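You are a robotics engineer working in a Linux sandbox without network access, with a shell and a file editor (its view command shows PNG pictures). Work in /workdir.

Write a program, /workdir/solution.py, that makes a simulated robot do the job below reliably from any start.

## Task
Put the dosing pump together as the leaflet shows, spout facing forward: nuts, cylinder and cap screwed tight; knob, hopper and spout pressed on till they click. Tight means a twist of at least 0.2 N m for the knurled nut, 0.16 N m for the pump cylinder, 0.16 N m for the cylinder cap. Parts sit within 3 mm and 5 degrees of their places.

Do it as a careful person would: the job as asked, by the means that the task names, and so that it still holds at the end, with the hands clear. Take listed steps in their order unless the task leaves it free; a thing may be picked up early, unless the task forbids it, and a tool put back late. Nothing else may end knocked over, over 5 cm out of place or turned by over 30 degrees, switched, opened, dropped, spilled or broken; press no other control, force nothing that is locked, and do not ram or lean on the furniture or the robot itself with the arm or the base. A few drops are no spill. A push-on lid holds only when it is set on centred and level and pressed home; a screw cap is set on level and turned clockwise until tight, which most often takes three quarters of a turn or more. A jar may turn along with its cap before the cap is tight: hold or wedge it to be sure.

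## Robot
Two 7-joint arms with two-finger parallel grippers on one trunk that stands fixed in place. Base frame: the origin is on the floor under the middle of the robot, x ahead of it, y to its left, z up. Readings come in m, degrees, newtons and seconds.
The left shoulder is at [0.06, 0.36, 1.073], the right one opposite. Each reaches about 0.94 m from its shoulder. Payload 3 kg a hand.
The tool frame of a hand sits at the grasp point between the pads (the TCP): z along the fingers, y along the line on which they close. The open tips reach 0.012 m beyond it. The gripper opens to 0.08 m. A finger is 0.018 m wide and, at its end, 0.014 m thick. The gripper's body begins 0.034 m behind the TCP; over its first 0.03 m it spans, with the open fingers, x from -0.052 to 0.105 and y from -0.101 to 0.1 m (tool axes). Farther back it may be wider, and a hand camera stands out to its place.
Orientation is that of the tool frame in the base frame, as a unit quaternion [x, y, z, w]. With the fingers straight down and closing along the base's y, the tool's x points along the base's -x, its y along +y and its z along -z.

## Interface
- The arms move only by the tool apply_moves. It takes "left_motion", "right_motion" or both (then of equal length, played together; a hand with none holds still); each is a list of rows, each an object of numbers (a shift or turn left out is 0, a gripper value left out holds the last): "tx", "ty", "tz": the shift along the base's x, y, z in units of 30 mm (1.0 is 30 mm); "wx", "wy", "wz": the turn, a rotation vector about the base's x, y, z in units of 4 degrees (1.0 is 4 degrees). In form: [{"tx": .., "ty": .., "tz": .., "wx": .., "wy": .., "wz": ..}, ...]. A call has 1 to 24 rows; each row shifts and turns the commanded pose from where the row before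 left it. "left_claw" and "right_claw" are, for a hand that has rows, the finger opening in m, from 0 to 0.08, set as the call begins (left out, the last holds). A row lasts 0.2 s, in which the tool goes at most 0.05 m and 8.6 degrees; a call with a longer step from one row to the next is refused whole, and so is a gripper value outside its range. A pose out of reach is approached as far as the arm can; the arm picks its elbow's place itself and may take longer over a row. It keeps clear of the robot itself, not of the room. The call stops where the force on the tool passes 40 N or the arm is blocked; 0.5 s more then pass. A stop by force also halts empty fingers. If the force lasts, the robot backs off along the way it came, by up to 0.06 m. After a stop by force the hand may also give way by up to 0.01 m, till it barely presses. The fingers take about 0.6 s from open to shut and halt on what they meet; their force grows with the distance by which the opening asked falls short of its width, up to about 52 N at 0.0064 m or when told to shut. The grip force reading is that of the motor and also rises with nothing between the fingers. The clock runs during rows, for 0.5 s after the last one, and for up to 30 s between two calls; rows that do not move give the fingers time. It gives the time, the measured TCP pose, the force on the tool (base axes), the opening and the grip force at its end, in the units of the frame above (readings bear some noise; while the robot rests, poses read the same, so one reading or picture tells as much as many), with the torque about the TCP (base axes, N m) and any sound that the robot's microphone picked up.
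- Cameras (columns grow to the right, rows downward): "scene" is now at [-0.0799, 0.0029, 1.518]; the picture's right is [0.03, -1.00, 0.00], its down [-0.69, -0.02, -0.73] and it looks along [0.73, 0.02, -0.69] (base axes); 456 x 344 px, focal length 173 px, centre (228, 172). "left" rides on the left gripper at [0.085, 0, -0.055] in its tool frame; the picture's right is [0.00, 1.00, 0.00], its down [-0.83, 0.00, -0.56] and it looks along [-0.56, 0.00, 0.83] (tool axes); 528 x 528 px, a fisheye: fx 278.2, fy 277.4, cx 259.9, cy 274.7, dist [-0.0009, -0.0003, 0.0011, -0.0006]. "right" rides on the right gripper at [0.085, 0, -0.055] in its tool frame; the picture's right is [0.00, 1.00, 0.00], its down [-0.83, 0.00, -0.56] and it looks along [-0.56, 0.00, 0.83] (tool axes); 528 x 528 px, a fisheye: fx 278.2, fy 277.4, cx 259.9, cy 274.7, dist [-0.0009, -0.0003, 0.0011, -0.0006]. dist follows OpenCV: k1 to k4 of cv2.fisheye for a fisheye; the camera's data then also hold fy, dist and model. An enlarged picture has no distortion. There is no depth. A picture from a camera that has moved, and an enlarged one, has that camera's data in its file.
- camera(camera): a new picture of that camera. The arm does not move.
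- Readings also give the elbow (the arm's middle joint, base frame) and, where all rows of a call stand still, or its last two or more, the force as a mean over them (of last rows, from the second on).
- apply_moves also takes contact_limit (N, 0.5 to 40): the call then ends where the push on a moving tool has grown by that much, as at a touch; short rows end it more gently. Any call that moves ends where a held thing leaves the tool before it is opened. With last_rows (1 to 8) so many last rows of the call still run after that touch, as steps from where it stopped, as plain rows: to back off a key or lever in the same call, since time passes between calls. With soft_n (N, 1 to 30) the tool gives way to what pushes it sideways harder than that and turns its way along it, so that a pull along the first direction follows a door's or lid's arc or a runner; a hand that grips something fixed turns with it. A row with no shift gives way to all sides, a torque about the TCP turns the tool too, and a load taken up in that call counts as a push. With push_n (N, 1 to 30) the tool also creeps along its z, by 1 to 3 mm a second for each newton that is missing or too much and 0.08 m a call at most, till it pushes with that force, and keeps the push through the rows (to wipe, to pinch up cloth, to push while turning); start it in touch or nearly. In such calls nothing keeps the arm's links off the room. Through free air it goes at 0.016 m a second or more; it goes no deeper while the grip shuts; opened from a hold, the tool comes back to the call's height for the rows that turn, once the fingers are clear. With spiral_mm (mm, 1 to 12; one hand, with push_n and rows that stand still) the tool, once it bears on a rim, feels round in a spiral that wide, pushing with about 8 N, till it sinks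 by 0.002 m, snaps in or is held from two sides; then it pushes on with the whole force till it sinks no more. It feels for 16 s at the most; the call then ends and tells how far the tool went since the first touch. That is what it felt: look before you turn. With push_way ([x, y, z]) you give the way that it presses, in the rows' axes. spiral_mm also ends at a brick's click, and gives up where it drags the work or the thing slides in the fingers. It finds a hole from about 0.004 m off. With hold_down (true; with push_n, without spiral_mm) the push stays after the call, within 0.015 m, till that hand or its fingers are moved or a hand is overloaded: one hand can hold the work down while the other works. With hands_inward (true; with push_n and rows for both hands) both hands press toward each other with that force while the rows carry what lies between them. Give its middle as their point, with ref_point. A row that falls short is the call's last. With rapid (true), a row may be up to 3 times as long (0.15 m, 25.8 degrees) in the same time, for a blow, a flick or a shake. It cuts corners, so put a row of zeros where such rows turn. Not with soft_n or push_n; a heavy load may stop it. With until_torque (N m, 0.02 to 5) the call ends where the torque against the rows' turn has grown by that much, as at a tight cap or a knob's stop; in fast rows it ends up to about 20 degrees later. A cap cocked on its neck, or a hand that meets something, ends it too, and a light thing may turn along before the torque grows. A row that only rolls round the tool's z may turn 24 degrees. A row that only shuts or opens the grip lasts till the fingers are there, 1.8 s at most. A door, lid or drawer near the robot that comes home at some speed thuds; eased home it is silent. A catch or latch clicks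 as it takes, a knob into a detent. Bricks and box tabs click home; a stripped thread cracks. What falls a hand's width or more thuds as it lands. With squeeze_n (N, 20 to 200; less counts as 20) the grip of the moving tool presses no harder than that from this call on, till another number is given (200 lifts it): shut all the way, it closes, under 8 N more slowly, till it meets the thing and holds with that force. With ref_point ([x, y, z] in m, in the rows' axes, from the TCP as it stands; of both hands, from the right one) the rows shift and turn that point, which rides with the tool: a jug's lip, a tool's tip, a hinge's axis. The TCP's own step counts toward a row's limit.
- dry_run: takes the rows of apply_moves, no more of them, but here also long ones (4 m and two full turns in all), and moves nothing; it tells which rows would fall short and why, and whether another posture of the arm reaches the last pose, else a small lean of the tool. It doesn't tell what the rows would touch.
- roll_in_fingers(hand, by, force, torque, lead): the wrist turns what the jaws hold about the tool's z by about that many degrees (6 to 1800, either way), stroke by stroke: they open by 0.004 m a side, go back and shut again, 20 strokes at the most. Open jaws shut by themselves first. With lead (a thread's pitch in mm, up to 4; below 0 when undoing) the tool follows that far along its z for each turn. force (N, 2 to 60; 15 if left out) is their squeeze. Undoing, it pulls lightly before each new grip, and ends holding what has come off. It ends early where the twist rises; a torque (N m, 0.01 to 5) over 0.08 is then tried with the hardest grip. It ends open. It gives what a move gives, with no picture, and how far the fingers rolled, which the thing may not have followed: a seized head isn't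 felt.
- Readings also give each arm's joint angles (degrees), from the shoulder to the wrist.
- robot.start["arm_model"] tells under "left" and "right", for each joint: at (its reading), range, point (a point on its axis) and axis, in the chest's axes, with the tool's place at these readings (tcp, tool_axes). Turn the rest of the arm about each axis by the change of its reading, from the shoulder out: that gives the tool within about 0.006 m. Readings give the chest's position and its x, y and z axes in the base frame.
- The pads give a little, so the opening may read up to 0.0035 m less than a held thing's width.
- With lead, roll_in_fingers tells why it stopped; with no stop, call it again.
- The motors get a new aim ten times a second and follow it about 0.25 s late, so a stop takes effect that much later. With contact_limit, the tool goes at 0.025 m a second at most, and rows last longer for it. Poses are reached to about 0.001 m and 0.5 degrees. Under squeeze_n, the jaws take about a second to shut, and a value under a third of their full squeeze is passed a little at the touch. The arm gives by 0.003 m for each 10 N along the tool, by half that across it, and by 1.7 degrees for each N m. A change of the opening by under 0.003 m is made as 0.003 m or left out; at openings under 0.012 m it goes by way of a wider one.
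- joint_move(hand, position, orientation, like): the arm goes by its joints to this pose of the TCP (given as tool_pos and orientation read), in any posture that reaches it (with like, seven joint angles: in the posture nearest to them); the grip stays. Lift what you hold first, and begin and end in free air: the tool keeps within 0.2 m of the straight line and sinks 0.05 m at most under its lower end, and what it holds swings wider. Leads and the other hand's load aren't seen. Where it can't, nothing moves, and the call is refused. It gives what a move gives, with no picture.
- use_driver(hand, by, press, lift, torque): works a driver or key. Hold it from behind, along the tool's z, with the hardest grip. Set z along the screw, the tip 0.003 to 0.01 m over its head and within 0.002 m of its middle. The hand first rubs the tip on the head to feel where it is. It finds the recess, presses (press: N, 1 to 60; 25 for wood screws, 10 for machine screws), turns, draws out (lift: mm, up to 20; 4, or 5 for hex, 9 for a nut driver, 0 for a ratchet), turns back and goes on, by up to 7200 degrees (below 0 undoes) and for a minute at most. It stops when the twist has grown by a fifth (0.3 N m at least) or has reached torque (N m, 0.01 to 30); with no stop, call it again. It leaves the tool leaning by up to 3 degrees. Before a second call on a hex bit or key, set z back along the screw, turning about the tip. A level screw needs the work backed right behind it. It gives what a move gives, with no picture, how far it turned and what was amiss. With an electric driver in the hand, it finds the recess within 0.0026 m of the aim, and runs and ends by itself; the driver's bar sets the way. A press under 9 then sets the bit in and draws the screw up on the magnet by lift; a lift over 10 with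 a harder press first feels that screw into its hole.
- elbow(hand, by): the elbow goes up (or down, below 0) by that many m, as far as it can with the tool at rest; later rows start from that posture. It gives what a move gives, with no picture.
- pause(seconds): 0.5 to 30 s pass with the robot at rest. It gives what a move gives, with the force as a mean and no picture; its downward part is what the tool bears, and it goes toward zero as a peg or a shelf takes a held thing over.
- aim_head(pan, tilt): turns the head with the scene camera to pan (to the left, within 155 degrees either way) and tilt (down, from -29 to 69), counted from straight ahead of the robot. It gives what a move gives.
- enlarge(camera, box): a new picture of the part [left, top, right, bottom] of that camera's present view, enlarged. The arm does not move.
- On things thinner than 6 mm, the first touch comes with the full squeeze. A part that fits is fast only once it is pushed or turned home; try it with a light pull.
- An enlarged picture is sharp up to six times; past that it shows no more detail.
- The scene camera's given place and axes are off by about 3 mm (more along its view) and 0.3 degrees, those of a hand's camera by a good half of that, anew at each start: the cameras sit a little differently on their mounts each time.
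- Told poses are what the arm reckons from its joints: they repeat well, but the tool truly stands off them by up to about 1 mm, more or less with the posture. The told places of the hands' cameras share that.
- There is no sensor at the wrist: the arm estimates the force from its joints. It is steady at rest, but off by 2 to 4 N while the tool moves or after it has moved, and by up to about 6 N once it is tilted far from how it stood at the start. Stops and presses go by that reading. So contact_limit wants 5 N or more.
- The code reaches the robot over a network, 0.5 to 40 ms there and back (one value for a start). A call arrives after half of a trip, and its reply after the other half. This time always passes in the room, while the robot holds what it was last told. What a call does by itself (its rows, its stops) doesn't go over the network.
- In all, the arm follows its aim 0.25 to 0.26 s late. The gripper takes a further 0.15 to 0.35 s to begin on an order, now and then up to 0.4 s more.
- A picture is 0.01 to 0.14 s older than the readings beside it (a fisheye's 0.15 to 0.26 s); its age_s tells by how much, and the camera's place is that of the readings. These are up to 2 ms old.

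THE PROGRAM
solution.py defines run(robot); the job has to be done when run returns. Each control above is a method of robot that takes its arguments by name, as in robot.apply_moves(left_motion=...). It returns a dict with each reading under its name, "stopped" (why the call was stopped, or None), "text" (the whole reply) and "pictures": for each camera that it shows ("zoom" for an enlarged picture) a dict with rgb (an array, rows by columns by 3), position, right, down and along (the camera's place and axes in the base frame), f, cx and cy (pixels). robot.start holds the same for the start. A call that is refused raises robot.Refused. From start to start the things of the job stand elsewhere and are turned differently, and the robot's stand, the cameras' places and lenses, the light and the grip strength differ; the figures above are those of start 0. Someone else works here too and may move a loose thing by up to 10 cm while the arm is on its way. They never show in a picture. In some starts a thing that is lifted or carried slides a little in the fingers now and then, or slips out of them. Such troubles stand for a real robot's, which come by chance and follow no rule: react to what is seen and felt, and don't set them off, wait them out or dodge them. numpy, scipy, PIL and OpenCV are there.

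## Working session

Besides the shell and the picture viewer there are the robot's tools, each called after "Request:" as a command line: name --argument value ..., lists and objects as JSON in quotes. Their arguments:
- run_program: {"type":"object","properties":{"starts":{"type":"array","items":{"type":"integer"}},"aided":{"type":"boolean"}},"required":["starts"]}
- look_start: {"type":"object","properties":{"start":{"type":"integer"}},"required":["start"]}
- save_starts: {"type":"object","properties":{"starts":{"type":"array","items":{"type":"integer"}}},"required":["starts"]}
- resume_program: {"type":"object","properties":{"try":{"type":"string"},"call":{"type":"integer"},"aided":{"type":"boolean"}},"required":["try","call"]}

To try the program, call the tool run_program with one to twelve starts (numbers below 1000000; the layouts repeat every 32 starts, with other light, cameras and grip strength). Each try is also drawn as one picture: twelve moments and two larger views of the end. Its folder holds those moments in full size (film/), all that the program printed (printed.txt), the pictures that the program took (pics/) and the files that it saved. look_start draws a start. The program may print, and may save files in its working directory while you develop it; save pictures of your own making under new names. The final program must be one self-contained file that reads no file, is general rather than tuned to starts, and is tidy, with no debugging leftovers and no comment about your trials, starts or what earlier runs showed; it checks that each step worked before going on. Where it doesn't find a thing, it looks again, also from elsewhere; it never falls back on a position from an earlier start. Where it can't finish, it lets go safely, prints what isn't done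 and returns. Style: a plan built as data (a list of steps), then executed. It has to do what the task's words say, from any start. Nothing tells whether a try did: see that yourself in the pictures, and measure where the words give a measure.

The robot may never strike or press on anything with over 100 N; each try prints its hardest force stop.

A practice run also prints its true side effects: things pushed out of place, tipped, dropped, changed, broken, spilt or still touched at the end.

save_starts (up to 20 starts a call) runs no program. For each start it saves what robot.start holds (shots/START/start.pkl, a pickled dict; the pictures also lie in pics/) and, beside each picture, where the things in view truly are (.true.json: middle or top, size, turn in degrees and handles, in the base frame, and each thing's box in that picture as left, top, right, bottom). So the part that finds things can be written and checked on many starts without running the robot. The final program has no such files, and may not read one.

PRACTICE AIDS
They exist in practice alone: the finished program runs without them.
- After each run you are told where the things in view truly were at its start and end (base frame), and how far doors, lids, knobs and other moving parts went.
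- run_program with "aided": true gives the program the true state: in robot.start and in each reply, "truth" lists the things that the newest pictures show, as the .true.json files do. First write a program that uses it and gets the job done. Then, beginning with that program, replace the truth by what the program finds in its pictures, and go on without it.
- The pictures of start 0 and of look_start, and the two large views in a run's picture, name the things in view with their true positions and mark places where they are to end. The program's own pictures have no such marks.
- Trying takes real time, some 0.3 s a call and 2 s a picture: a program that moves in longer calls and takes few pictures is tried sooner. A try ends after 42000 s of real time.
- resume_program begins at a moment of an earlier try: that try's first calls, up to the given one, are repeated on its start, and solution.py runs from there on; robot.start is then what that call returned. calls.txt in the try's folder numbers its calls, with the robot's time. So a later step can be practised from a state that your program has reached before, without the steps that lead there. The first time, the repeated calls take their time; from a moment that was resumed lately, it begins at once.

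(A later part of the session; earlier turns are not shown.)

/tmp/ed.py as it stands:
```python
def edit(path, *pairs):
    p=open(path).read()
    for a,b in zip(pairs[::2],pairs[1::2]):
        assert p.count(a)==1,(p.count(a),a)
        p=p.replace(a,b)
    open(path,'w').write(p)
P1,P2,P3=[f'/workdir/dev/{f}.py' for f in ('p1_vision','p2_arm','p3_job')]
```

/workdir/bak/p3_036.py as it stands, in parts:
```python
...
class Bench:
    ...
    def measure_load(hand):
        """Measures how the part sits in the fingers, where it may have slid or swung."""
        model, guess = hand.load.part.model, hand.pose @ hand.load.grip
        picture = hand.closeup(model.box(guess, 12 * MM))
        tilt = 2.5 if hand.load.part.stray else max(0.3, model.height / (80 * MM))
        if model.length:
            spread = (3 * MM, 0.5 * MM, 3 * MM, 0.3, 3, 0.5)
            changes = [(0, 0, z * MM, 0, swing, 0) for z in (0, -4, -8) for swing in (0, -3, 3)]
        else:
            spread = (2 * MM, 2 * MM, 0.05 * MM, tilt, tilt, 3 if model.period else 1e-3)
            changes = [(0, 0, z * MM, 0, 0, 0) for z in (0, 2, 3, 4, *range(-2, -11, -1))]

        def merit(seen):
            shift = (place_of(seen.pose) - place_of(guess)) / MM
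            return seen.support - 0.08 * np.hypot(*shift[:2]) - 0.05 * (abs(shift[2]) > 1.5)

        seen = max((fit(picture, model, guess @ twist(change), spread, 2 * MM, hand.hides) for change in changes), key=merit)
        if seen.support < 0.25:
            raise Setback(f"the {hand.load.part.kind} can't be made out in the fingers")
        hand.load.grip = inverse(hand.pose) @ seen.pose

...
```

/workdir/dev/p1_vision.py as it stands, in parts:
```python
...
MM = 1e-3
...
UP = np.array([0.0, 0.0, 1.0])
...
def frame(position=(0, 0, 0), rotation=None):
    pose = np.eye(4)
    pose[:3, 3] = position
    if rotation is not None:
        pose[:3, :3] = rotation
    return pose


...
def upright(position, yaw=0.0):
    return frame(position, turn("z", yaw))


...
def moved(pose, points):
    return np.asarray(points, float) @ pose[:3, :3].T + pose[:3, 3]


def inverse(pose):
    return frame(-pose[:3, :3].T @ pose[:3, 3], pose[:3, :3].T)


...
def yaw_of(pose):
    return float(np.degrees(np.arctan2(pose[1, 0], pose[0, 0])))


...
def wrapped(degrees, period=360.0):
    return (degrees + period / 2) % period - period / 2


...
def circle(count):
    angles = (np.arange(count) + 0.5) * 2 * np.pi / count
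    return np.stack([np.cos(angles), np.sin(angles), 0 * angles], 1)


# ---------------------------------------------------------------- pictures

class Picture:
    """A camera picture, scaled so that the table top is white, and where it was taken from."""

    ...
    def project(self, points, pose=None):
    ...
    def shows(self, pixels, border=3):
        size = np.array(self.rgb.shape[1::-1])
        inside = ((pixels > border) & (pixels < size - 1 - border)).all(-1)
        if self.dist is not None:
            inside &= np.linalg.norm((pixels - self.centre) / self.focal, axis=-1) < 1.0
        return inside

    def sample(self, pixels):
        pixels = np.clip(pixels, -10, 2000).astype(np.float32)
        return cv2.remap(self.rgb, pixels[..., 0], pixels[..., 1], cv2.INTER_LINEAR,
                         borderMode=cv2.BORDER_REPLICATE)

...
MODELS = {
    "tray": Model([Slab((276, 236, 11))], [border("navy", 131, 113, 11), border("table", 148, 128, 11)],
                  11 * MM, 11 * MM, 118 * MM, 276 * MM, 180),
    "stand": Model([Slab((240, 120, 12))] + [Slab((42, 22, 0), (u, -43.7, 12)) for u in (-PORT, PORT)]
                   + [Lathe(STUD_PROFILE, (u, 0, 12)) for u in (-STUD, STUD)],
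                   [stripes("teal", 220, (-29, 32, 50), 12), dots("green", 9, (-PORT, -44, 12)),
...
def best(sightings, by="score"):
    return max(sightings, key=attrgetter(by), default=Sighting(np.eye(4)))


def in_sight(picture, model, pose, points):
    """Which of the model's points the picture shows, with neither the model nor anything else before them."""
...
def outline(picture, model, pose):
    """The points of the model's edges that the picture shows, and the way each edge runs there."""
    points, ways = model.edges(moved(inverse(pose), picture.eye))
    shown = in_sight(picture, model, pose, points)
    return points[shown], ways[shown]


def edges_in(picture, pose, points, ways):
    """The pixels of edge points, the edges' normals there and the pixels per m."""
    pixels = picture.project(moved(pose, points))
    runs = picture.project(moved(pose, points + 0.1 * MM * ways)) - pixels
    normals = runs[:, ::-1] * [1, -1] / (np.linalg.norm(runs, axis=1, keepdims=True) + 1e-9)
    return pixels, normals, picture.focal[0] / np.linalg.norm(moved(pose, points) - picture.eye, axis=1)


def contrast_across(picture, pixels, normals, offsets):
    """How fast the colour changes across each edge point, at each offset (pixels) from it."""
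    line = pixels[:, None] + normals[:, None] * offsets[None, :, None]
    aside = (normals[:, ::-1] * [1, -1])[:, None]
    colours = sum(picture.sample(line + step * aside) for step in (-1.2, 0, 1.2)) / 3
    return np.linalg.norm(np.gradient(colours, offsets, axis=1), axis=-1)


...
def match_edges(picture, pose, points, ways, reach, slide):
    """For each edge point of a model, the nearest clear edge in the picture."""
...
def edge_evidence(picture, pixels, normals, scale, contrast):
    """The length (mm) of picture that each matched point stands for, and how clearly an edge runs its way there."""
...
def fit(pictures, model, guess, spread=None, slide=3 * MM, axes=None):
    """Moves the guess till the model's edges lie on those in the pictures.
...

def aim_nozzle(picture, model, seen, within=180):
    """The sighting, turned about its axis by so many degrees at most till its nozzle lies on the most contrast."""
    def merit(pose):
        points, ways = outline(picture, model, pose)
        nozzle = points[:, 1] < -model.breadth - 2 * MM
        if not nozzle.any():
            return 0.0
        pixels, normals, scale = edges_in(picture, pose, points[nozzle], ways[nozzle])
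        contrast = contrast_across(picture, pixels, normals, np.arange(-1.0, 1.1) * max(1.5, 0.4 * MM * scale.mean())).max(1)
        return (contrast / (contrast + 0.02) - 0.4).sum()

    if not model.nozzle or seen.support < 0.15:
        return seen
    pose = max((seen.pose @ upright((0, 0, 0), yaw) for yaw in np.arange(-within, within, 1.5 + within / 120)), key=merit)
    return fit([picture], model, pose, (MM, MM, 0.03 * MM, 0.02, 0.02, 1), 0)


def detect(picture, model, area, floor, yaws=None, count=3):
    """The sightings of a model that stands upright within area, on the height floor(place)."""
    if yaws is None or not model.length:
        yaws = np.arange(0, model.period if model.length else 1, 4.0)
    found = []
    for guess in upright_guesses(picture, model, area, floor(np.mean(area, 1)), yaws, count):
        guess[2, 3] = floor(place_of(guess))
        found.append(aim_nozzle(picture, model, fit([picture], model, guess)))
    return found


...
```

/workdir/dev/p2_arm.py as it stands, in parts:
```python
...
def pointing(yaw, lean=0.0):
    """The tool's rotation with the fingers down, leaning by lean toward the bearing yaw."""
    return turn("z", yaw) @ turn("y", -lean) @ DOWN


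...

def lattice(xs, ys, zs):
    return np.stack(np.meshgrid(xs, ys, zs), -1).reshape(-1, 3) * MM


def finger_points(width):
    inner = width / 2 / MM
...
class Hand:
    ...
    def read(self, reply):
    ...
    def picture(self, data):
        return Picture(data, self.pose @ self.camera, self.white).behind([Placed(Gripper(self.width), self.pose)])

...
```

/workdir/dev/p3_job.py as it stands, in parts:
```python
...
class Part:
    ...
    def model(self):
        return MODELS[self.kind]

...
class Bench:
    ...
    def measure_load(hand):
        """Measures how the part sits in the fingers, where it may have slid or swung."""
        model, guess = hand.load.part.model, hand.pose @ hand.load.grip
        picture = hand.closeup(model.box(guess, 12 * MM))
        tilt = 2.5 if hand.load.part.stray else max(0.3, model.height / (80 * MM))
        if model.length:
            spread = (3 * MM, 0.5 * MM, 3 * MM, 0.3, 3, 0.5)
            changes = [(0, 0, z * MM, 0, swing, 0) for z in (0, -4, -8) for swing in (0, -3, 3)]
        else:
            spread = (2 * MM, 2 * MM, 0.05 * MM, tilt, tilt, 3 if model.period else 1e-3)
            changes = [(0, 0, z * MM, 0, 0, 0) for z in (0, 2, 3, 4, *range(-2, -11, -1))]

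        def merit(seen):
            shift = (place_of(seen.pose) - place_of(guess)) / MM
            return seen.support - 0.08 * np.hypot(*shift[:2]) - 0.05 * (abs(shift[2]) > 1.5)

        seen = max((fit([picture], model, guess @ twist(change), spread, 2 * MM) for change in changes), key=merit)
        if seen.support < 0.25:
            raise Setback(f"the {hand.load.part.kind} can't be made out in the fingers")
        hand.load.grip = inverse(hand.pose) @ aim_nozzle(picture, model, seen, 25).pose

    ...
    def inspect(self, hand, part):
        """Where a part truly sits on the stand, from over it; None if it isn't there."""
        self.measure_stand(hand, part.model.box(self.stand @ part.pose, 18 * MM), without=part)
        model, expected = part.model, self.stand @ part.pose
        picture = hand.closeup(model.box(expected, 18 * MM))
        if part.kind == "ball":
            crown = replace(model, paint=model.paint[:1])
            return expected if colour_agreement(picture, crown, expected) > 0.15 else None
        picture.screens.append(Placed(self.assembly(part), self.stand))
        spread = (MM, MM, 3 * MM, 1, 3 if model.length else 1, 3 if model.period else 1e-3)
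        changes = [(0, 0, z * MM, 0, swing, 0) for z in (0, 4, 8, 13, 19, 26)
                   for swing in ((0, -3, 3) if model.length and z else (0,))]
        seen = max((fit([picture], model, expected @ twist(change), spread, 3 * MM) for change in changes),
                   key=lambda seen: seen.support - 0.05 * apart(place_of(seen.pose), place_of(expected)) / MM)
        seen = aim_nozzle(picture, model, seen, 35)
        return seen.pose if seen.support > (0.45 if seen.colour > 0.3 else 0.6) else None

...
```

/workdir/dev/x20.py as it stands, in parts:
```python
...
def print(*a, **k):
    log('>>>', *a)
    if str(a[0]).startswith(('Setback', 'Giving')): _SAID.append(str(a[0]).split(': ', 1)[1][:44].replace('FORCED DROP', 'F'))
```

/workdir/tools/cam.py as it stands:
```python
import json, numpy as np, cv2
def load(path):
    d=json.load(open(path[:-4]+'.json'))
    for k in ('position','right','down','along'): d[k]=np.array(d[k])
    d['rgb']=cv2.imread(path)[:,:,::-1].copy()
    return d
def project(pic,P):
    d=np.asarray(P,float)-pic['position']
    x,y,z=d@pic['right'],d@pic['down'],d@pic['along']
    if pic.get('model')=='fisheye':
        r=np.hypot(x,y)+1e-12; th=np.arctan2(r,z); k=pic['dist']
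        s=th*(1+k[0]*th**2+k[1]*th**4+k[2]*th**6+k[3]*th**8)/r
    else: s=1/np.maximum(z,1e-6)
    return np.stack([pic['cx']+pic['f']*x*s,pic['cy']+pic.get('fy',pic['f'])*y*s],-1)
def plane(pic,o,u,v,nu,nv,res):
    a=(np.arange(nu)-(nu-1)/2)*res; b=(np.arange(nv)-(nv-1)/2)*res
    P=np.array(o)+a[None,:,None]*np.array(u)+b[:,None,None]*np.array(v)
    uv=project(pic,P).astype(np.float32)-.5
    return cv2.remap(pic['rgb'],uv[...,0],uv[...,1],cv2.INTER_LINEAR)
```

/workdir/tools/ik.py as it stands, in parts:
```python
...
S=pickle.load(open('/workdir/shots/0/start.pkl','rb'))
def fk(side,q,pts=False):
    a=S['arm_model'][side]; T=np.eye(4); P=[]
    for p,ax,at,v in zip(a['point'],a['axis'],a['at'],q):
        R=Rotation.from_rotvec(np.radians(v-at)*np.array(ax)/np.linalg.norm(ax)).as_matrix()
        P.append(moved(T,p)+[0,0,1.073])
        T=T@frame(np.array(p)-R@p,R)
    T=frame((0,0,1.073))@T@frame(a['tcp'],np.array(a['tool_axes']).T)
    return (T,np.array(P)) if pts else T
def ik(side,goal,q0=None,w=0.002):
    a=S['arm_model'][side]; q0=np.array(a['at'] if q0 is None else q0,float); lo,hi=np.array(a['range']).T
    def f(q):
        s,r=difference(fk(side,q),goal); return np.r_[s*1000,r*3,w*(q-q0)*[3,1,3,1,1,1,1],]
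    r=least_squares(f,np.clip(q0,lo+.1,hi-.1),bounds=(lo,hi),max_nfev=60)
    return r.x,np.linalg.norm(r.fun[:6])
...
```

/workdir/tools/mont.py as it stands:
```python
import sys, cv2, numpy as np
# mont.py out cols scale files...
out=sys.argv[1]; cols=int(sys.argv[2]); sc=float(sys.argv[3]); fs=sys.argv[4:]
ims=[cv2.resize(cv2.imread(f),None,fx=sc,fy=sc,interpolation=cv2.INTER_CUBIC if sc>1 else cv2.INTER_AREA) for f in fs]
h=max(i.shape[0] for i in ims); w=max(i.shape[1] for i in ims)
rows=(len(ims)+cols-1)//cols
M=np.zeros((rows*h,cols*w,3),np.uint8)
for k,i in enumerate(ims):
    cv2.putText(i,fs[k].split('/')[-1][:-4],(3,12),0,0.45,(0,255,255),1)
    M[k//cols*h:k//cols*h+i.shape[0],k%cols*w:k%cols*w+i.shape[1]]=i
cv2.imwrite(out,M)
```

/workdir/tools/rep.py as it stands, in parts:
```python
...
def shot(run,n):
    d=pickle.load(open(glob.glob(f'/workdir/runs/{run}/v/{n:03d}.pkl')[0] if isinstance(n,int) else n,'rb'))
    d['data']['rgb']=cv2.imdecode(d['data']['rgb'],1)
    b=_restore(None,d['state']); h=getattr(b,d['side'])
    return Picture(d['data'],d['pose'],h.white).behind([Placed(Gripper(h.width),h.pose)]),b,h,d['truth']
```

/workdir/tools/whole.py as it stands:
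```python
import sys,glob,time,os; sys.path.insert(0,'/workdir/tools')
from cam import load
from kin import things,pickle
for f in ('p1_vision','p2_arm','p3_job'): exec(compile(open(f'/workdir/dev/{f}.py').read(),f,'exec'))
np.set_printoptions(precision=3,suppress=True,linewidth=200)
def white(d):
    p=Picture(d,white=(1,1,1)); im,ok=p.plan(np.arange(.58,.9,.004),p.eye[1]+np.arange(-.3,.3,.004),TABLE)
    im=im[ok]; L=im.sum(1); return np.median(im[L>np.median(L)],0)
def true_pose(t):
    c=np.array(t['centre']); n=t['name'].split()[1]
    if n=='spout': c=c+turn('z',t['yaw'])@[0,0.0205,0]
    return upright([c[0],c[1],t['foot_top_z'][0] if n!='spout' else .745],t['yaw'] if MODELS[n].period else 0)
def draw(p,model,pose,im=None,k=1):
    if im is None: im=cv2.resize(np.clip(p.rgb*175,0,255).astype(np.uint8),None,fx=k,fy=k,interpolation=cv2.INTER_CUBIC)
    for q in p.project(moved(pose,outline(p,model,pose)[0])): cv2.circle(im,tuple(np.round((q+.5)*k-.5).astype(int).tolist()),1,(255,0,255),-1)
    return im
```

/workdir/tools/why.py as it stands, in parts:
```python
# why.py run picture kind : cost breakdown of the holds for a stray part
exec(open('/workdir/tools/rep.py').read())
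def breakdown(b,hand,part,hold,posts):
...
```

```bash
cd /workdir && cat tools/rep.py tools/ed.py; cat tools/t_drop.py; sed -n 1,200p tools/t_plan2.py
```

```text
# replay helpers: load a picture saved by the hook
exec(open('/workdir/tools/whole.py').read())
_h=open('/workdir/dev/hook.py').read()
exec(_h[_h.index('def _restore'):_h.index('def _flush')])
def shot(run,n):
    d=pickle.load(open(glob.glob(f'/workdir/runs/{run}/v/{n:03d}.pkl')[0] if isinstance(n,int) else n,'rb'))
    d['data']['rgb']=cv2.imdecode(d['data']['rgb'],1)
    b=_restore(None,d['state']); h=getattr(b,d['side'])
    return Picture(d['data'],d['pose'],h.white).behind([Placed(Gripper(h.width),h.pose)]),b,h,d['truth']
def edit(path, *pairs):
    p=open(path).read()
    for a,b in zip(pairs[::2],pairs[1::2]):
        assert p.count(a)==1,(p.count(a),a)
        p=p.replace(a,b)
    open(path,'w').write(p)
P1,P2,P3=[f'/workdir/dev/{f}.py' for f in ('p1_vision','p2_arm','p3_job')]
# planning test: parts in random fallen poses. usage: t_drop.py seed count [kinds]
import sys; args=sys.argv[1:]; sys.argv=['x']; __name__='m'
exec(open('/workdir/tools/t_plan2.py').read())
import copy
rng=np.random.default_rng(int(args[0])); LIMIT=12
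kinds=args[2].split(',') if len(args)>2 else [k for k in GRIPS if not MODELS[k].length]
def prepared(i,kind):
    m,b=setup(i)
    for st in PLAN[:2]: st.do(b)
    for st in PLAN[2:]:
        if st.kind==kind: return m,b,st
        p=b.find(st.kind); b.loose.remove(p); b.fitted.append(Part(st.kind,frame((st.u*MM,0,st.home*MM))))
def scatter(b,st,part):
    model=part.model; src=place_of(part.pose); dst=place_of(b.site(st.u,0)); posts=b.posts(part)
    while True:
        share=0 if rng.random()<.5 else rng.random()
        place=src+(dst-src)*share+np.r_[rng.normal(0,.04,2),0]; place[2]=b.floor(place)
        tilt=0 if model.length or not model.coat else rng.choice([0,90,180] if model.squat else [0,90,90])
        tilt={'piston':{90:85},'hopper':{90:100 if rng.random()<.5 else 72}}.get(part.kind,{}).get(tilt,tilt)
        yaw=yaw_of(part.pose)+rng.normal(0,15) if model.length else rng.uniform(0,360)
        q=Part(part.kind,resting(model,place,turn('ZYZ',(yaw,tilt,rng.choice([9,171]) if tilt else 0))),stray=True)
        hull=moved(q.pose,q.hull()); low=hull[hull[:,2]<hull[:,2].min()+.004]
        be,ab=beside_and_above(hull,posts)
        if place[0]>b.front+.03 and place[0]<.9 and not ((be<0)&(ab<0)).any() and (model.length or b.headroom(low)>-.003-.002*(tilt>0)):
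            if model.length: q.pose[2,3]-=min(0,b.headroom(hull))
            return q
for n in range(int(args[1])):
    i=int(rng.integers(32)); kind=kinds[n%len(kinds)]
    m,b,st=prepared(i,kind); part=b.find(kind); q=scatter(b,st,part); b.loose[b.loose.index(part)]=q
    where='tray' if b.in_tray(place_of(q.pose)) else 'stand' if b.floor(place_of(q.pose))>TABLE else 'table'
    head=f'{n} s{i} {kind} t{tilt_of(q.pose):.0f} {where} ({q.pose[0,3]:.2f},{q.pose[1,3]:.2f})'
    LOG.clear(); m.worst={}; m.step=''; t0=time.process_time(); m.t=0
    try: hand=st.take(b); res='ok'
    except Setback as e: res=f'FAIL {e}'
    print(head,res,f't{m.t:.0f} cpu{time.process_time()-t0:.1f}',' '.join(f'{k}{v[0]:.0f}' for k,v in m.worst.items() if v[0]<{'leaf':-30,'roll':15}.get(k,5)),*LOG,flush=True)
# mock robot: checks the planning (no physics, no vision). usage: t_plan2.py [starts]; env DROP=n random fallen poses per start
exec(open('/workdir/tools/whole.py').read())
exec(open('/workdir/tools/ik.py').read().split("if __name__")[0]) if os.environ.get('IK') else None
class Mock:
    class Refused(Exception): pass
    def __init__(s,i):
        s.start=pickle.load(open(f'/workdir/shots/{i}/start.pkl','rb')); s.r={k:v for k,v in s.start.items() if k!='pictures'}; s.t=0; s.T=things(i); s.calls=0
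        s.P={h:frame(s.r[h+'_tool_pos'],Rotation.from_quat(s.r[h+'_orientation']).as_matrix()) for h in ('left','right')}
        s.stand=true_pose([t for t in s.T if 'stand' in t['name']][0]); s.stud=None; s.worst={}; s.drags=[]; s.step=''; s.next_width=None
    def w(s,k,v):
        if v<s.worst.get(k,(9e9,))[0]: s.worst[k]=(v,s.step)
    def apply_moves(s,**k):
        side='left' if 'left_motion' in k else 'right'; h=getattr(s.b,side); rows=k[side+'_motion']; assert 1<=len(rows)<=24; s.calls+=1
        if side+'_claw' in k:
            c=k[side+'_claw']
            if c==0 and s.next_width is not None: c,s.next_width=s.next_width,None
            s.stud=abs(c-7.5*MM)<1e-9
            s.r[side+'_width']=c; s.t+=.6
        for r in rows:
            v=np.array([r.get(x,0) for x in ROW_KEYS],float); sh=v[:3]*.03; ro=v[3:]*4
            assert np.linalg.norm(sh)<=.05 and (np.linalg.norm(ro)<=8.6 or (abs(ro[2])<=24.001 and not sh.any()))
            s.t+=max(.2,np.linalg.norm(sh)/.025 if 'contact_limit' in k else 0)
            P=s.P[side]
            if s.stud and np.hypot(*sh[:2])>1e-4:
                c=flat(s.stand[:2,3]); a=flat(s.stand[:2,0]); g=flat(P[:2,3]); sd=np.sign(((g-c)/a).real); w=flat(sh)/abs(flat(sh))
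                e=w*np.exp(2j*np.arctan(np.tan(np.angle(a*sd/w)/2)*np.exp(-abs(flat(sh))/.2))); c=c+.093*a*sd+flat(sh)-.093*e
                s.stand=upright((c.real,c.imag,TABLE),np.degrees(np.angle(e*sd)))
            s.P[side]=P=frame(P[:3,3]+sh,Rotation.from_rotvec(np.radians(ro)).as_matrix()@P[:3,:3])
            s.w('reach',h.reach_to_spare(P)*1e3); s.w('roll',164-abs(h.roll(P)))
            posts=s.b.posts(); posts=posts[np.hypot(*(posts[:,:2]-P[:2,3]).T)>.012]
            if len(posts) and not s.stud: s.w('gap',gaps(moved(P,BODY_POINTS),posts)*1e3)
            s.w('ground',s.b.headroom(moved(P,BODY_POINTS))*1e3)
        s.t+=.5
        s.r[side+'_tool_pos']=P[:3,3]; s.r[side+'_orientation']=Rotation.from_matrix(P[:3,:3]).as_quat(); s.r[side+'_joint angles']=[0]*6+[h.roll(P)*h.sign-45]
        r=dict(s.r,stopped=None,text='')
        if 'contact_limit' not in k and len(rows)==1 and -.2<rows[0].get('tz',0)<-.1 and not h.load: r['heard']='snap'
        return r
    def roll_in_fingers(s,**k): s.t+=13; return dict(s.r,stopped='torque asked for')
_close=Hand.close_on
def close_on(self,width,squeeze): self.robot.next_width=width; _close(self,width,squeeze)
Hand.close_on=close_on; Hand.calibrate=lambda s:None; Hand.view=lambda s:None
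class Eye: eye=np.zeros(3)
def setup(i):
    m=Mock(i); b=m.b=Bench(m)
    b.note_front=lambda p:setattr(b,'front',FRONT[i])
    def note_tray(side,p):
        if side=='left': q=true_pose([t for t in m.T if 'gasket' in t['name']][0])
        else: q=upright(true_pose([t for t in m.T if 'knob' in t['name']][0])[:3,3],[t for t in m.T if 'spout' in t['name']][0]['yaw'])@frame((-.033,0,0))
        q[2,3]=TABLE; b.trays[side]=q
        b.terraces += [(q, 281 * MM, 241 * MM, TABLE + 11 * MM), (q, 264 * MM, 224 * MM, TRAY)]
        return q
    b.note_tray=note_tray
    b.examine=lambda p:setattr(p,'doubted',False) or setattr(p,'stray',True)
    b.note_parts=lambda h,kinds,a:b.loose.extend(Part(t['name'].split()[1],true_pose(t)) for t in m.T if t['name'].split()[1] in kinds)
    def find_stand():
        next(b.lookouts((.75,.06) if b.stand is None else place_of(b.stand))); b.stand=m.stand.copy(); m.drags.append((*m.stand[:2,3].round(3).tolist(),round(yaw_of(m.stand))))
    b.find_stand=find_stand; b.measure_loose=b.measure_load=lambda *a,**k:None; b.measure_stand=lambda *a,**k:Eye
    b.inspect=lambda h,p:b.stand@p.pose
    return m,b
fit=lambda *a,**k:Sighting(a[2],0,0)
LOG=[]
_choose,_best_move,_pick=Mount.choose,best_move,pick_up
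def choose(self,bench,part):
    c=_choose(self,bench,part)
    if c[0]>LIMIT and not part.fallen: LOG.append(f'{part.kind[:4]}:{c[1].side[0]}{lean_of(c[2]):.0f}={c[0]:.0f}' if len(c)>1 else f'{part.kind[:4]}:none')
    return c
def best_move(bench,part,posts):
    c=_best_move(bench,part,posts); LOG.append(f'[mv {part.kind[:4]} t{tilt_of(part.pose):.0f} '+(f'{c[1].side[0]} l{lean_of(part.pose@c[2]):.0f} w{c[2][2,3]/MM:.0f} ={c[0]:.0f}]' if c[1] else 'none]')); return c
Mount.choose=choose; LIMIT=9
def go(i):
    m,b=setup(i); LOG.clear(); t0=time.process_time()
    for st in PLAN:
        m.step=getattr(st,'kind',type(st).__name__)[:4]
        try: st.do(b)
        except Setback as e: LOG.append(f'FAIL {m.step} {e}'); break
    print(i,f't{m.t:.0f} cpu{time.process_time()-t0:.0f} n{len(m.drags)-1}',m.drags[-1],' '.join(f'{k}{v[0]:.0f}({v[1]})' for k,v in m.worst.items()),*LOG,flush=True)
FRONT={}
for i in range(32):
    d=pickle.load(open(f'/workdir/shots/{i}/start.pkl','rb'))['pictures']['scene']; p=Picture(d,white=(1,1,1))
    im,_=p.plan(np.array([.49,.50,.535,.55,.59,.6]),np.arange(-.1,.1,.005),TABLE); v=np.median(im.sum(-1),1)
    FRONT[i]=.52 if abs(v[2:4].mean()-v[4:].mean())<abs(v[2:4].mean()-v[:2].mean()) else .57
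if __name__=='__main__':
    for i in (map(int,sys.argv[1:]) if sys.argv[1:] else range(32)): go(i)
```

```bash
cd /workdir && cat > /tmp/t_noz.py <<'EOF'
exec(open('/workdir/tools/rep.py').read())
def merit(picture,model,pose):
    points, ways = outline(picture, model, pose)
    nozzle = points[:, 1] < -model.breadth - 2 * MM
    if not nozzle.any(): return 0.0,0
    pixels, normals, scale = edges_in(picture, pose, points[nozzle], ways[nozzle])
    contrast = contrast_across(picture, pixels, normals, np.arange(-1.0, 1.1) * max(1.5, 0.4 * MM * scale.mean())).max(1)
    return (contrast / (contrast + 0.02) - 0.4).sum(), nozzle.sum()
M=MODELS['spout']
for run in sorted(glob.glob('/workdir/runs/03[67]_start*')):
    run=os.path.basename(run); fs=sorted(glob.glob(f'/workdir/runs/{run}/v/*.pkl'))[-9:]
    for f in fs:
        try: p,b,h,T=shot(run,f)
        except Exception as e: continue
        q=[x for x in b.fitted if x.kind=='spout']
        if q: pose,tag=b.stand@q[0].pose,'fit '
        elif h.load and h.load.part.kind=='spout': pose,tag=h.pose@h.load.grip,'held'
        else: continue
        t=[t for t in T or [] if 'spout' in t['name']]
        s=fit([p],M,pose,(MM,MM,MM,.5,.5,1e-3),2*MM)
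        ys=np.arange(-180,180,2.); m=np.array([merit(p,M,s.pose@upright((0,0,0),y)) for y in ys])
        ty=wrapped(t[0]['yaw']-yaw_of(s.pose)) if t else 0
        near=np.abs(wrapped(ys-ty))<5; far=np.abs(wrapped(ys-ty))>12; f35=far&(np.abs(ys)<35)
        print(run[4:],f[-7:-4],tag,f'sup{s.support:.2f} true{ty:4.0f} near {m[near,0].max():5.1f}@{ys[near][m[near,0].argmax()]:.0f} n{m[near,1].max():.0f} far35 {m[f35,0].max():5.1f} far {m[far,0].max():5.1f}')
EOF
python3 /tmp/t_noz.py 2>&1 | head -60
```

```text
start1 109 held sup0.73 true   0 near  21.2@0 n53 far35   6.8 far  11.9
start1 110 held sup0.79 true   1 near  11.1@0 n36 far35   5.7 far   5.7
start1 111 fit  sup0.84 true   1 near  22.6@0 n53 far35  11.2 far  14.8
start1 112 fit  sup0.79 true   1 near  21.6@0 n53 far35  11.2 far  14.5
start1 113 fit  sup0.80 true   1 near  22.5@0 n53 far35  11.9 far  14.5
start12 103 held sup0.78 true   2 near  16.5@0 n50 far35   8.0 far   8.0
start12 104 held sup0.84 true   2 near   6.4@0 n16 far35   3.0 far   3.0
start12 105 fit  sup0.75 true   1 near  23.2@0 n54 far35   8.9 far  12.5
start12 106 fit  sup0.73 true   1 near  25.8@0 n54 far35   8.3 far  12.6
start12 107 fit  sup0.73 true   1 near  25.5@0 n54 far35   8.2 far  12.5
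start13 119 held sup0.76 true  -4 near   6.3@-4 n21 far35   7.2 far   8.9
start13 120 held sup0.93 true  -1 near   0.0@-6 n7 far35   4.0 far   5.2
start13 121 fit  sup0.60 true  -2 near  17.4@-2 n54 far35   5.1 far   6.8
start13 122 fit  sup0.59 true  -2 near  18.9@-2 n54 far35   4.3 far   6.9
start13 123 fit  sup0.61 true  -2 near  18.9@-2 n54 far35   4.9 far   7.5
start23 106 held sup0.72 true  -0 near  11.0@-2 n46 far35   7.9 far   7.9
start23 107 held sup0.87 true  -2 near   6.6@0 n22 far35   4.5 far   4.5
start23 108 fit  sup0.69 true  -2 near  21.4@-2 n54 far35   9.4 far  13.7
start23 109 fit  sup0.69 true  -2 near  24.2@-2 n54 far35   9.3 far  16.3
start23 110 fit  sup0.68 true  -1 near  22.2@-2 n54 far35   9.6 far  16.6
start28 118 held sup0.77 true  -2 near   7.0@-4 n23 far35   5.1 far   6.8
start28 119 held sup0.93 true   0 near   2.7@2 n11 far35   3.7 far   3.7
start28 120 fit  sup0.74 true   1 near  16.7@0 n53 far35   9.0 far  11.1
start28 121 fit  sup0.72 true   1 near  16.6@0 n54 far35   7.8 far  12.9
start28 122 fit  sup0.73 true   1 near  16.0@0 n54 far35   8.2 far  12.9
start3 107 held sup0.84 true  -1 near   8.5@-2 n23 far35   7.4 far   8.7
start3 108 held sup0.96 true   1 near   2.1@2 n9 far35   4.5 far   4.5
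start3 109 fit  sup0.67 true  -0 near  14.8@-2 n54 far35   9.2 far  14.0
start3 110 fit  sup0.68 true  -0 near  13.9@0 n54 far35  10.2 far  10.2
start3 111 fit  sup0.67 true  -0 near  13.4@-2 n54 far35   9.0 far   9.0
start30 110 held sup0.71 true  -7 near   7.4@-10 n35 far35   3.8 far   6.9
start30 111 held sup0.84 true  -6 near   1.2@-6 n5 far35   4.1 far   8.1
start30 112 fit  sup0.78 true  -7 near  20.3@-6 n53 far35  19.2 far  19.2
start30 113 fit  sup0.74 true  -8 near  18.9@-6 n53 far35  17.4 far  17.4
start30 114 fit  sup0.73 true  -8 near  19.4@-8 n53 far35  17.8 far  17.8
start8 113 held sup0.83 true   2 near  13.9@0 n50 far35   7.8 far   7.8
start8 114 held sup0.85 true   2 near   6.8@2 n27 far35   3.1 far   3.1
start8 115 fit  sup0.65 true   3 near  22.2@2 n54 far35  10.2 far  13.5
start8 116 fit  sup0.63 true   3 near  21.7@2 n54 far35   9.3 far  10.8
start8 117 fit  sup0.64 true   3 near  22.1@2 n54 far35   9.0 far  12.2
start16 182 fit  sup0.59 true   9 near  16.3@10 n54 far35   9.3 far  10.8
start16 183 fit  sup0.58 true   9 near  18.2@10 n53 far35  14.4 far  14.4
start16 184 fit  sup0.59 true   9 near  16.3@10 n53 far35   9.3 far  10.6
start16 185 fit  sup0.57 true   9 near  17.9@10 n54 far35  13.5 far  13.8
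start16 186 fit  sup0.58 true   9 near  16.0@10 n54 far35  10.1 far  11.2
start16 187 fit  sup0.58 true   9 near  18.0@10 n53 far35  14.3 far  15.3
start16 188 fit  sup0.62 true   9 near  16.1@10 n53 far35   9.9 far  11.5
start16 189 fit  sup0.59 true   9 near  17.0@10 n54 far35  14.0 far  15.5
start16 190 fit  sup0.60 true   9 near  15.9@10 n54 far35   9.1 far  10.4
start17 168 fit  sup0.58 true   7 near  18.4@8 n54 far35   9.2 far  11.2
start17 169 fit  sup0.54 true   7 near  22.6@8 n54 far35  13.7 far  13.9
start17 170 fit  sup0.55 true   7 near  19.8@8 n54 far35  10.4 far  11.8
start17 171 fit  sup0.52 true   7 near  22.3@8 n53 far35  13.3 far  15.4
start17 172 fit  sup0.56 true   7 near  18.5@8 n54 far35   9.5 far  11.2
start17 173 fit  sup0.56 true   7 near  22.0@8 n54 far35  11.7 far  13.1
start17 174 fit  sup0.56 true   7 near  19.2@8 n54 far35   8.5 far  11.1
start17 175 fit  sup0.54 true   7 near  23.1@8 n54 far35  12.3 far  14.1
start17 176 fit  sup0.59 true   7 near  20.5@8 n54 far35   9.5 far  11.8
start26 181 fit  sup0.57 true  -7 near  24.7@-8 n53 far35  10.4 far  16.5
start26 182 fit  sup0.56 true  -7 near  25.1@-8 n53 far35  13.5 far  18.7
```

```bash
cd /workdir && cat > /tmp/t_noz2.py <<'EOF'
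exec(open('/workdir/tools/rep.py').read())
M=MODELS['spout']
def merit(picture,model,pose):
    points, ways = outline(picture, model, pose)
    nozzle = points[:, 1] < -model.breadth - 2 * MM
    if not nozzle.any(): return 0.0
    pixels, normals, scale, contrast = match_edges(picture, pose, points[nozzle], ways[nozzle], 0.6*MM, 0)
    p0,_,_=edges_in(picture, pose, points[nozzle], ways[nozzle])
    miss=((pixels-p0)*normals).sum(1)/scale
    lengths, clarity = edge_evidence(picture, pixels, normals, scale, contrast)
    return lengths@(clarity*np.exp(-.5*(miss/(.5*MM))**2)-.3)
def merit2(picture,model,pose):
    # both flanks of the nozzle's level tube must show
    ys=np.linspace(-14,-38,13)
    ax=moved(pose,lattice(0,ys,34.4)); ok=in_sight(picture,model,pose,lattice(0,ys,38))
    if ok.sum()<4: return 0.
    px=picture.project(ax[ok]); run=px[-1]-px[0]; n=run[::-1]*[1,-1]/np.linalg.norm(run)
    sc=picture.focal[0]/np.linalg.norm(ax[ok]-picture.eye,axis=1)
    offs=np.linspace(-4.5,4.5,19)*MM
    prof=picture.sample(px[:,None]+n*(sc[:,None]*offs)[...,None]).mean(-1)
    g=np.diff(prof,axis=1); m=np.median(g,0)
    return float(np.sqrt(np.abs(m[:9]).sum()*np.abs(m[9:]).sum()))*ok.mean()*10
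rows=[]
for run in sorted(glob.glob('/workdir/runs/03[67]_start*')):
    run=os.path.basename(run); fs=sorted(glob.glob(f'/workdir/runs/{run}/v/*.pkl'))[-4:-1]
    for f in fs[1:]:
        try: p,b,h,T=shot(run,f)
        except Exception as e: continue
        q=[x for x in b.fitted if x.kind=='spout']
        if not q: continue
        pose=b.stand@q[0].pose
        t=[t for t in T or [] if 'spout' in t['name']]
        s=fit([p],M,pose,(MM,MM,MM,.5,.5,1e-3),2*MM)
        ys=np.arange(-60,60,1.5); ty=wrapped(t[0]['yaw']-yaw_of(s.pose)) if t else 0
        near=np.abs(wrapped(ys-ty))<4; far=np.abs(wrapped(ys-ty))>8
        out=f'{run[4:]} {f[-7:-4]} true{ty:4.0f}'
        for fn in (merit,merit2):
            m=np.array([fn(p,M,s.pose@upright((0,0,0),y)) for y in ys])
            out+=f' | near {m[near].max():5.1f}@{ys[near][m[near].argmax()]:.0f} far {m[far].max():5.1f}@{ys[far][m[far].argmax()]:.0f}'
        print(out)
EOF
python3 /tmp/t_noz2.py 2>&1 | head -40; python3 tools/mont.py /tmp/m.png 3 0.7 runs/036_start30/v/112.jpg runs/036_start3/v/109.jpg runs/037_start16/v/183.jpg
```

```text
start1 111 true   1 | near  38.8@0 far   8.3@9 | near  16.5@2 far   3.8@9
start1 112 true   1 | near  38.2@0 far   8.0@12 | near  14.8@2 far   3.5@9
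start12 105 true   1 | near  36.2@2 far   6.0@12 | near  16.2@2 far   1.8@-8
start12 106 true   1 | near  35.4@0 far   7.8@10 | near  16.3@2 far   2.8@9
start13 121 true  -2 | near  33.4@-2 far  -2.2@10 | near   7.3@-3 far   1.6@8
start13 122 true  -2 | near  30.7@-2 far  -1.0@10 | near   6.9@-2 far   1.9@6
start23 108 true  -2 | near  32.8@-2 far   5.3@10 | near  16.2@-2 far   3.3@8
start23 109 true  -2 | near  32.1@-2 far   7.1@10 | near  15.9@-2 far   2.9@8
start28 120 true   1 | near  32.4@0 far   4.3@-8 | near  11.0@2 far   1.2@-8
start28 121 true   1 | near  37.0@0 far   4.2@14 | near   9.7@0 far   1.5@-8
start3 109 true  -0 | near  35.9@-2 far   5.5@10 | near  13.5@0 far   2.5@-9
start3 110 true  -0 | near  34.7@-2 far   6.7@12 | near  12.9@0 far   2.5@-9
start30 112 true  -7 | near  26.3@-8 far  12.7@-18 | near  17.3@-8 far   3.3@2
start30 113 true  -8 | near  26.0@-9 far  16.5@-18 | near  16.1@-8 far   2.9@2
start8 115 true   3 | near  36.1@2 far   4.2@15 | near  15.5@3 far   1.6@12
start8 116 true   3 | near  39.5@2 far   7.0@15 | near  14.7@3 far   1.8@12
start16 188 true   9 | near  30.8@9 far   6.1@21 | near  10.4@9 far   2.5@0
start16 189 true   9 | near  27.7@9 far   3.7@-8 | near   9.7@9 far   2.0@0
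start17 174 true   7 | near  21.7@8 far  -0.1@-3 | near   7.2@4 far   2.8@-2
start17 175 true   7 | near  19.1@8 far   0.5@-34 | near   6.8@8 far   2.8@-2
start26 187 true  -7 | near  29.6@-8 far   3.9@2 | near  10.6@-8 far   1.4@2
start26 188 true  -7 | near  24.0@-8 far   4.9@2 | near   9.8@-8 far   1.3@2
```

View /tmp/m.png

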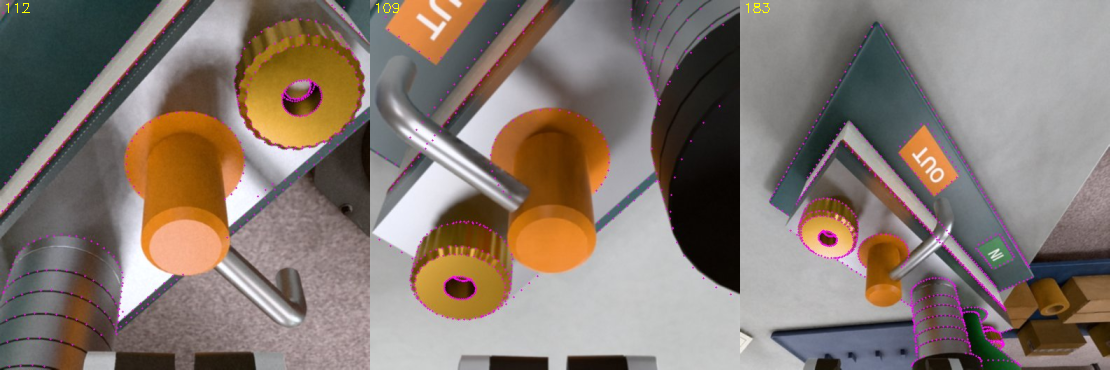

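```bash
cd /workdir && python3 - <<'EOF'
exec(open('tools/ed.py').read())
p=open(P1).read()
a=p.index('def aim_nozzle'); b=p.index('def detect(')
p=p[:a]+'''def aim_nozzle(picture, model, seen, within=180):
    """The sighting, turned about its axis by so many degrees at most till its nozzle lies on a streak of the picture."""
    tube = lattice(0, np.linspace(-14, -38, 13), 34.4)

    def streak(pose):
        spots = moved(pose, tube[in_sight(picture, model, pose, tube + 4 * MM * UP)])
        if len(spots) < 4:
            return 0.0
        across = np.cross(pose[:3, 1], spots[0] - picture.eye)
        lines = spots[:, None] + np.outer(np.linspace(-4.5, 4.5, 19) * MM, across / np.linalg.norm(across))
        steps = np.abs(np.median(np.diff(picture.sample(picture.project(lines)).mean(-1)), 0))
        return len(spots) * np.sqrt(steps[:9].sum() * steps[9:].sum())

    if not model.nozzle or seen.support < 0.15:
        return seen
    poses = sorted((seen.pose @ upright((0, 0, 0), yaw) for yaw in np.arange(-within, within, 2.5)), key=streak)
    return best((fit([picture], model, pose, (MM, MM, 0.03 * MM, 0.02, 0.02, 1.5), 0) for pose in poses[-6:]), "evidence")


'''+p[b:]
p=p.replace('''    return np.stack([np.cos(angles), np.sin(angles), 0 * angles], 1)
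''','''    return np.stack([np.cos(angles), np.sin(angles), 0 * angles], 1)


def lattice(xs, ys, zs):
    """All points (m) with these coordinates (mm)."""
    return np.stack(np.meshgrid(xs, ys, zs), -1).reshape(-1, 3) * MM
''')
open(P1,'w').write(p)
edit(P2,'''def lattice(xs, ys, zs):
    return np.stack(np.meshgrid(xs, ys, zs), -1).reshape(-1, 3) * MM


''','')
edit(P3,'inverse(hand.pose) @ aim_nozzle(picture, model, seen, 25).pose','inverse(hand.pose) @ seen.pose',
 'seen = aim_nozzle(picture, model, seen, 35)','seen = aim_nozzle(picture, model, seen)')
EOF
cat > /tmp/t_noz3.py <<'EOF'
exec(open('/workdir/tools/rep.py').read())
M=MODELS['spout']
for run in sorted(glob.glob('/workdir/runs/03[679]_start*')):
    run=os.path.basename(run); fs=sorted(glob.glob(f'/workdir/runs/{run}/v/*.pkl')); out=[]; t0=time.process_time()
    for f in fs[2:6]+fs[-12:]:
        try: p,b,h,T=shot(run,f)
        except Exception as e: continue
        t=[t for t in T or [] if 'spout' in t['name']]
        if not t or (h.load and h.load.part.kind=='spout') or (t[0].get('tilt') or 0)>3: continue
        q=true_pose(t[0]); px=p.project(moved(q,lattice(0,(0,-46),40)))
        if not p.shows(px).all() or np.linalg.norm(px[0]-px[1])<45: continue
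        s=fit([p],M,q@upright((0,0,0),70),(MM,MM,MM,.5,.5,1e-3),2*MM)
        s=aim_nozzle(p,M,s)
        out.append(f"{f[-7:-4]}:{wrapped(yaw_of(s.pose)-t[0]['yaw']):.1f}")
    print(run,*out,f'cpu{(time.process_time()-t0)/max(1,len(out)):.1f}')
EOF
python3 /tmp/t_noz3.py
```

```text
036_start1 004:0.1 006:0.2 102:1.2 108:1.7 111:-25.2 112:146.9 113:138.7 cpu0.3
036_start12 004:-3.2 006:-1.3 096:0.2 102:0.5 105:106.9 106:86.4 107:86.4 cpu0.2
036_start13 004:-0.4 006:-0.9 112:0.8 118:0.9 121:70.0 122:70.0 123:70.0 cpu0.2
036_start23 004:-1.5 006:-1.5 099:0.4 105:-0.2 108:-62.4 109:-66.9 110:-66.8 cpu0.2
036_start28 004:-1.4 006:-0.6 117:0.7 120:70.0 121:70.0 122:-72.2 cpu0.2
036_start3 004:-0.2 006:-0.7 100:0.4 106:-0.1 109:-52.6 110:87.4 111:84.3 cpu0.2
036_start30 004:-2.0 006:-1.2 103:0.7 109:1.0 112:11.7 113:12.5 114:8.5 cpu0.3
036_start8 004:-1.6 006:-1.5 106:-0.6 112:-0.8 115:109.1 116:-75.4 117:-78.8 cpu0.3
037_start16 004:-0.1 006:0.4 179:70.0 180:-93.8 181:-87.9 182:-101.4 183:-100.4 184:70.0 185:70.0 186:70.0 187:-96.1 188:-96.2 189:-100.4 190:70.0 cpu0.2
037_start17 005:-0.3 006:-0.7 165:70.0 166:70.0 167:70.0 168:70.0 169:70.0 170:73.9 171:70.0 172:70.0 173:70.0 174:71.2 175:70.0 176:70.0 cpu0.1
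037_start21 004:2.2 006:-0.9 348:-1.2 cpu0.3
037_start26 004:-0.0 006:-0.5 178:70.0 179:70.0 180:70.0 181:70.0 182:70.0 183:70.0 184:70.0 185:70.0 186:70.0 187:70.0 188:70.0 189:70.0 cpu0.1
039_start0 006:-0.2 cpu0.5
039_start10 006:-0.9 cpu0.5
039_start15 006:-1.1 cpu0.6
039_start5 006:-1.0 cpu0.5
```

```bash
cd /workdir && grep -n "def true_pose" -A8 tools/whole.py; sed -i "s/q=true_pose(t\[0\]); /q=true_pose(t[0]); q[2,3]=t[0]['centre'][2]-.022; /" /tmp/t_noz3.py && python3 /tmp/t_noz3.py
```

```text
9:def true_pose(t):
10-    c=np.array(t['centre']); n=t['name'].split()[1]
11-    if n=='spout': c=c+turn('z',t['yaw'])@[0,0.0205,0]
12-    return upright([c[0],c[1],t['foot_top_z'][0] if n!='spout' else .745],t['yaw'] if MODELS[n].period else 0)
13-def draw(p,model,pose,im=None,k=1):
14-    if im is None: im=cv2.resize(np.clip(p.rgb*175,0,255).astype(np.uint8),None,fx=k,fy=k,interpolation=cv2.INTER_CUBIC)
15-    for q in p.project(moved(pose,outline(p,model,pose)[0])): cv2.circle(im,tuple(np.round((q+.5)*k-.5).astype(int).tolist()),1,(255,0,255),-1)
16-    return im
036_start1 004:0.1 006:0.2 102:1.2 108:1.7 cpu0.3
036_start12 004:-3.2 006:-1.3 096:0.2 102:0.5 105:-0.5 106:-0.4 107:-0.5 cpu0.3
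036_start13 004:-0.4 006:-0.9 112:0.8 118:0.9 121:0.0 122:0.1 123:0.2 cpu0.3
036_start23 004:-1.5 006:-1.5 099:0.4 105:-0.2 108:-0.4 109:-0.6 110:-0.6 cpu0.3
036_start28 004:-1.4 006:-0.6 117:0.7 121:-1.0 cpu0.3
036_start3 004:-0.2 006:-0.7 100:0.4 106:-0.1 109:-1.5 110:-1.1 111:-1.1 cpu0.3
036_start30 004:-2.0 006:-1.2 103:0.7 109:1.0 112:0.6 113:0.6 114:0.8 cpu0.3
036_start8 004:-1.6 006:-1.5 106:-0.6 112:-0.8 115:-0.0 cpu0.3
037_start16 004:-0.1 006:0.4 179:0.7 180:0.5 181:0.7 182:0.7 183:0.7 184:0.6 185:0.7 186:0.5 187:0.6 188:0.6 189:0.6 190:0.5 cpu0.3
037_start17 005:-0.3 006:-0.7 165:1.4 166:-1.9 167:-3.0 168:1.4 169:1.3 170:1.4 171:1.4 172:-2.2 173:1.1 174:1.1 175:1.2 176:1.4 cpu0.2
037_start21 004:2.2 006:-0.9 348:-1.2 cpu0.3
037_start26 004:-0.0 006:-0.5 178:-0.4 179:-0.5 180:-1.5 181:-1.4 182:-1.2 183:-1.2 184:-1.1 185:-1.1 186:-1.0 187:-0.9 188:-0.9 189:-0.9 cpu0.3
039_start0 006:-0.2 cpu0.5
039_start10 006:-0.9 cpu0.5
039_start15 006:-1.1 cpu0.5
039_start5 006:-1.0 cpu0.5
```

```bash
cd /workdir
cat tools/ik.py | head -50
```

```text
exec(open('/workdir/tools/whole.py').read())
from scipy.optimize import least_squares
S=pickle.load(open('/workdir/shots/0/start.pkl','rb'))
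def fk(side,q,pts=False):
    a=S['arm_model'][side]; T=np.eye(4); P=[]
    for p,ax,at,v in zip(a['point'],a['axis'],a['at'],q):
        R=Rotation.from_rotvec(np.radians(v-at)*np.array(ax)/np.linalg.norm(ax)).as_matrix()
        P.append(moved(T,p)+[0,0,1.073])
        T=T@frame(np.array(p)-R@p,R)
    T=frame((0,0,1.073))@T@frame(a['tcp'],np.array(a['tool_axes']).T)
    return (T,np.array(P)) if pts else T
def ik(side,goal,q0=None,w=0.002):
    a=S['arm_model'][side]; q0=np.array(a['at'] if q0 is None else q0,float); lo,hi=np.array(a['range']).T
    def f(q):
        s,r=difference(fk(side,q),goal); return np.r_[s*1000,r*3,w*(q-q0)*[3,1,3,1,1,1,1],]
    r=least_squares(f,np.clip(q0,lo+.1,hi-.1),bounds=(lo,hi),max_nfev=60)
    return r.x,np.linalg.norm(r.fun[:6])
if __name__=='__main__':
  for place in [(0.66,-0.25,0.79),(0.75,-0.2,0.79)]:
   for lean in (-45,-68):
    print(place,lean)
    for hd in range(-180,180,20):
        q=None; roll=wrapped(hd-45-10)
        for l in np.linspace(0,lean,4):
            if q is None: q=[10,30,0,90,0,60,np.clip(-roll-45,-205,115)]
            g=frame(place,pointing(hd,l)); q,e=ik('right',g,q)
        T,P=fk('right',q,True)
        print(f'  hd {hd:4d} roll {roll:4.0f} err {e:5.1f}',np.round(q).astype(int),'wrist',P[5],'elbow z',round(P[3,2],2))
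```

```bash
cd /workdir && cat > /tmp/t_ik.py <<'EOF'
__name__='m'; exec(open('/workdir/tools/ik.py').read())
print(S['arm_model']['right']['range'])
for side,sg in (('right',-1),('left',1)):
  for hd in (75,95,110):
    for lean in (50,90,112):
        q=np.array(S[side+'_joint angles'],float); worst=0
        for s in np.linspace(0,1,7):
            place=np.array([.75,.25*sg,.85])*(1-s)+np.array([.62,0,1.08])*s
            g=frame(place,pointing(-sg*(60*(1-s)+hd*s),lean*s)); q,e=ik(side,g,q); worst=max(worst,e)
        T,P=fk(side,q,True)
        if side=='right' or hd==95: print(side,hd,lean,f'err {worst:.1f}',np.round(q).astype(int),'wrist',P[5].round(2),'elbow',P[3].round(2))
EOF
python3 /tmp/t_ik.py
```

```text
[[-164.0, 164.0], [-99.0, 99.0], [-164.0, 164.0], [6.0, 174.0], [-164.0, 164.0], [-33.0, 179.0], [-209.0, 119.0]]
right 75 50 err 0.0 [ 11  10  19 116  64  35 -96] wrist [ 0.5  -0.13  1.22] elbow [ 0.18 -0.31  1.37]
right 75 90 err 0.0 [   5   14   17  121  115   62 -142] wrist [ 0.51 -0.19  1.15] elbow [ 0.21 -0.32  1.36]
right 75 112 err 0.0 [   4   23   16  121  126   86 -153] wrist [ 0.52 -0.2   1.08] elbow [ 0.25 -0.32  1.33]
right 95 50 err 0.0 [   8   15   17  107   56   55 -104] wrist [ 0.55 -0.15  1.23] elbow [ 0.21 -0.31  1.36]
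right 95 90 err 0.0 [   3   23   15  110   94   77 -133] wrist [ 0.57 -0.21  1.14] elbow [ 0.25 -0.33  1.33]
right 95 112 err 0.0 [   2   31   15  109  106   95 -141] wrist [ 0.58 -0.22  1.07] elbow [ 0.29 -0.33  1.3 ]
right 110 50 err 0.0 [   7   21   16   97   48   69 -109] wrist [ 0.59 -0.16  1.23] elbow [ 0.24 -0.31  1.34]
right 110 90 err 0.0 [   2   31   15   98   81   89 -128] wrist [ 0.63 -0.22  1.13] elbow [ 0.29 -0.33  1.3 ]
right 110 112 err 0.0 [   1   39   15   97   94  103 -133] wrist [ 0.63 -0.22  1.06] elbow [ 0.32 -0.33  1.27]
left 95 50 err 0.0 [  14   15   10  107   57   56 -104] wrist [0.55 0.15 1.23] elbow [0.21 0.31 1.36]
left 95 90 err 0.0 [   9   22    8  110   96   80 -133] wrist [0.57 0.21 1.14] elbow [0.25 0.32 1.34]
left 95 112 err 0.0 [   8   30    8  110  109   98 -141] wrist [0.58 0.22 1.07] elbow [0.29 0.32 1.3 ]
```

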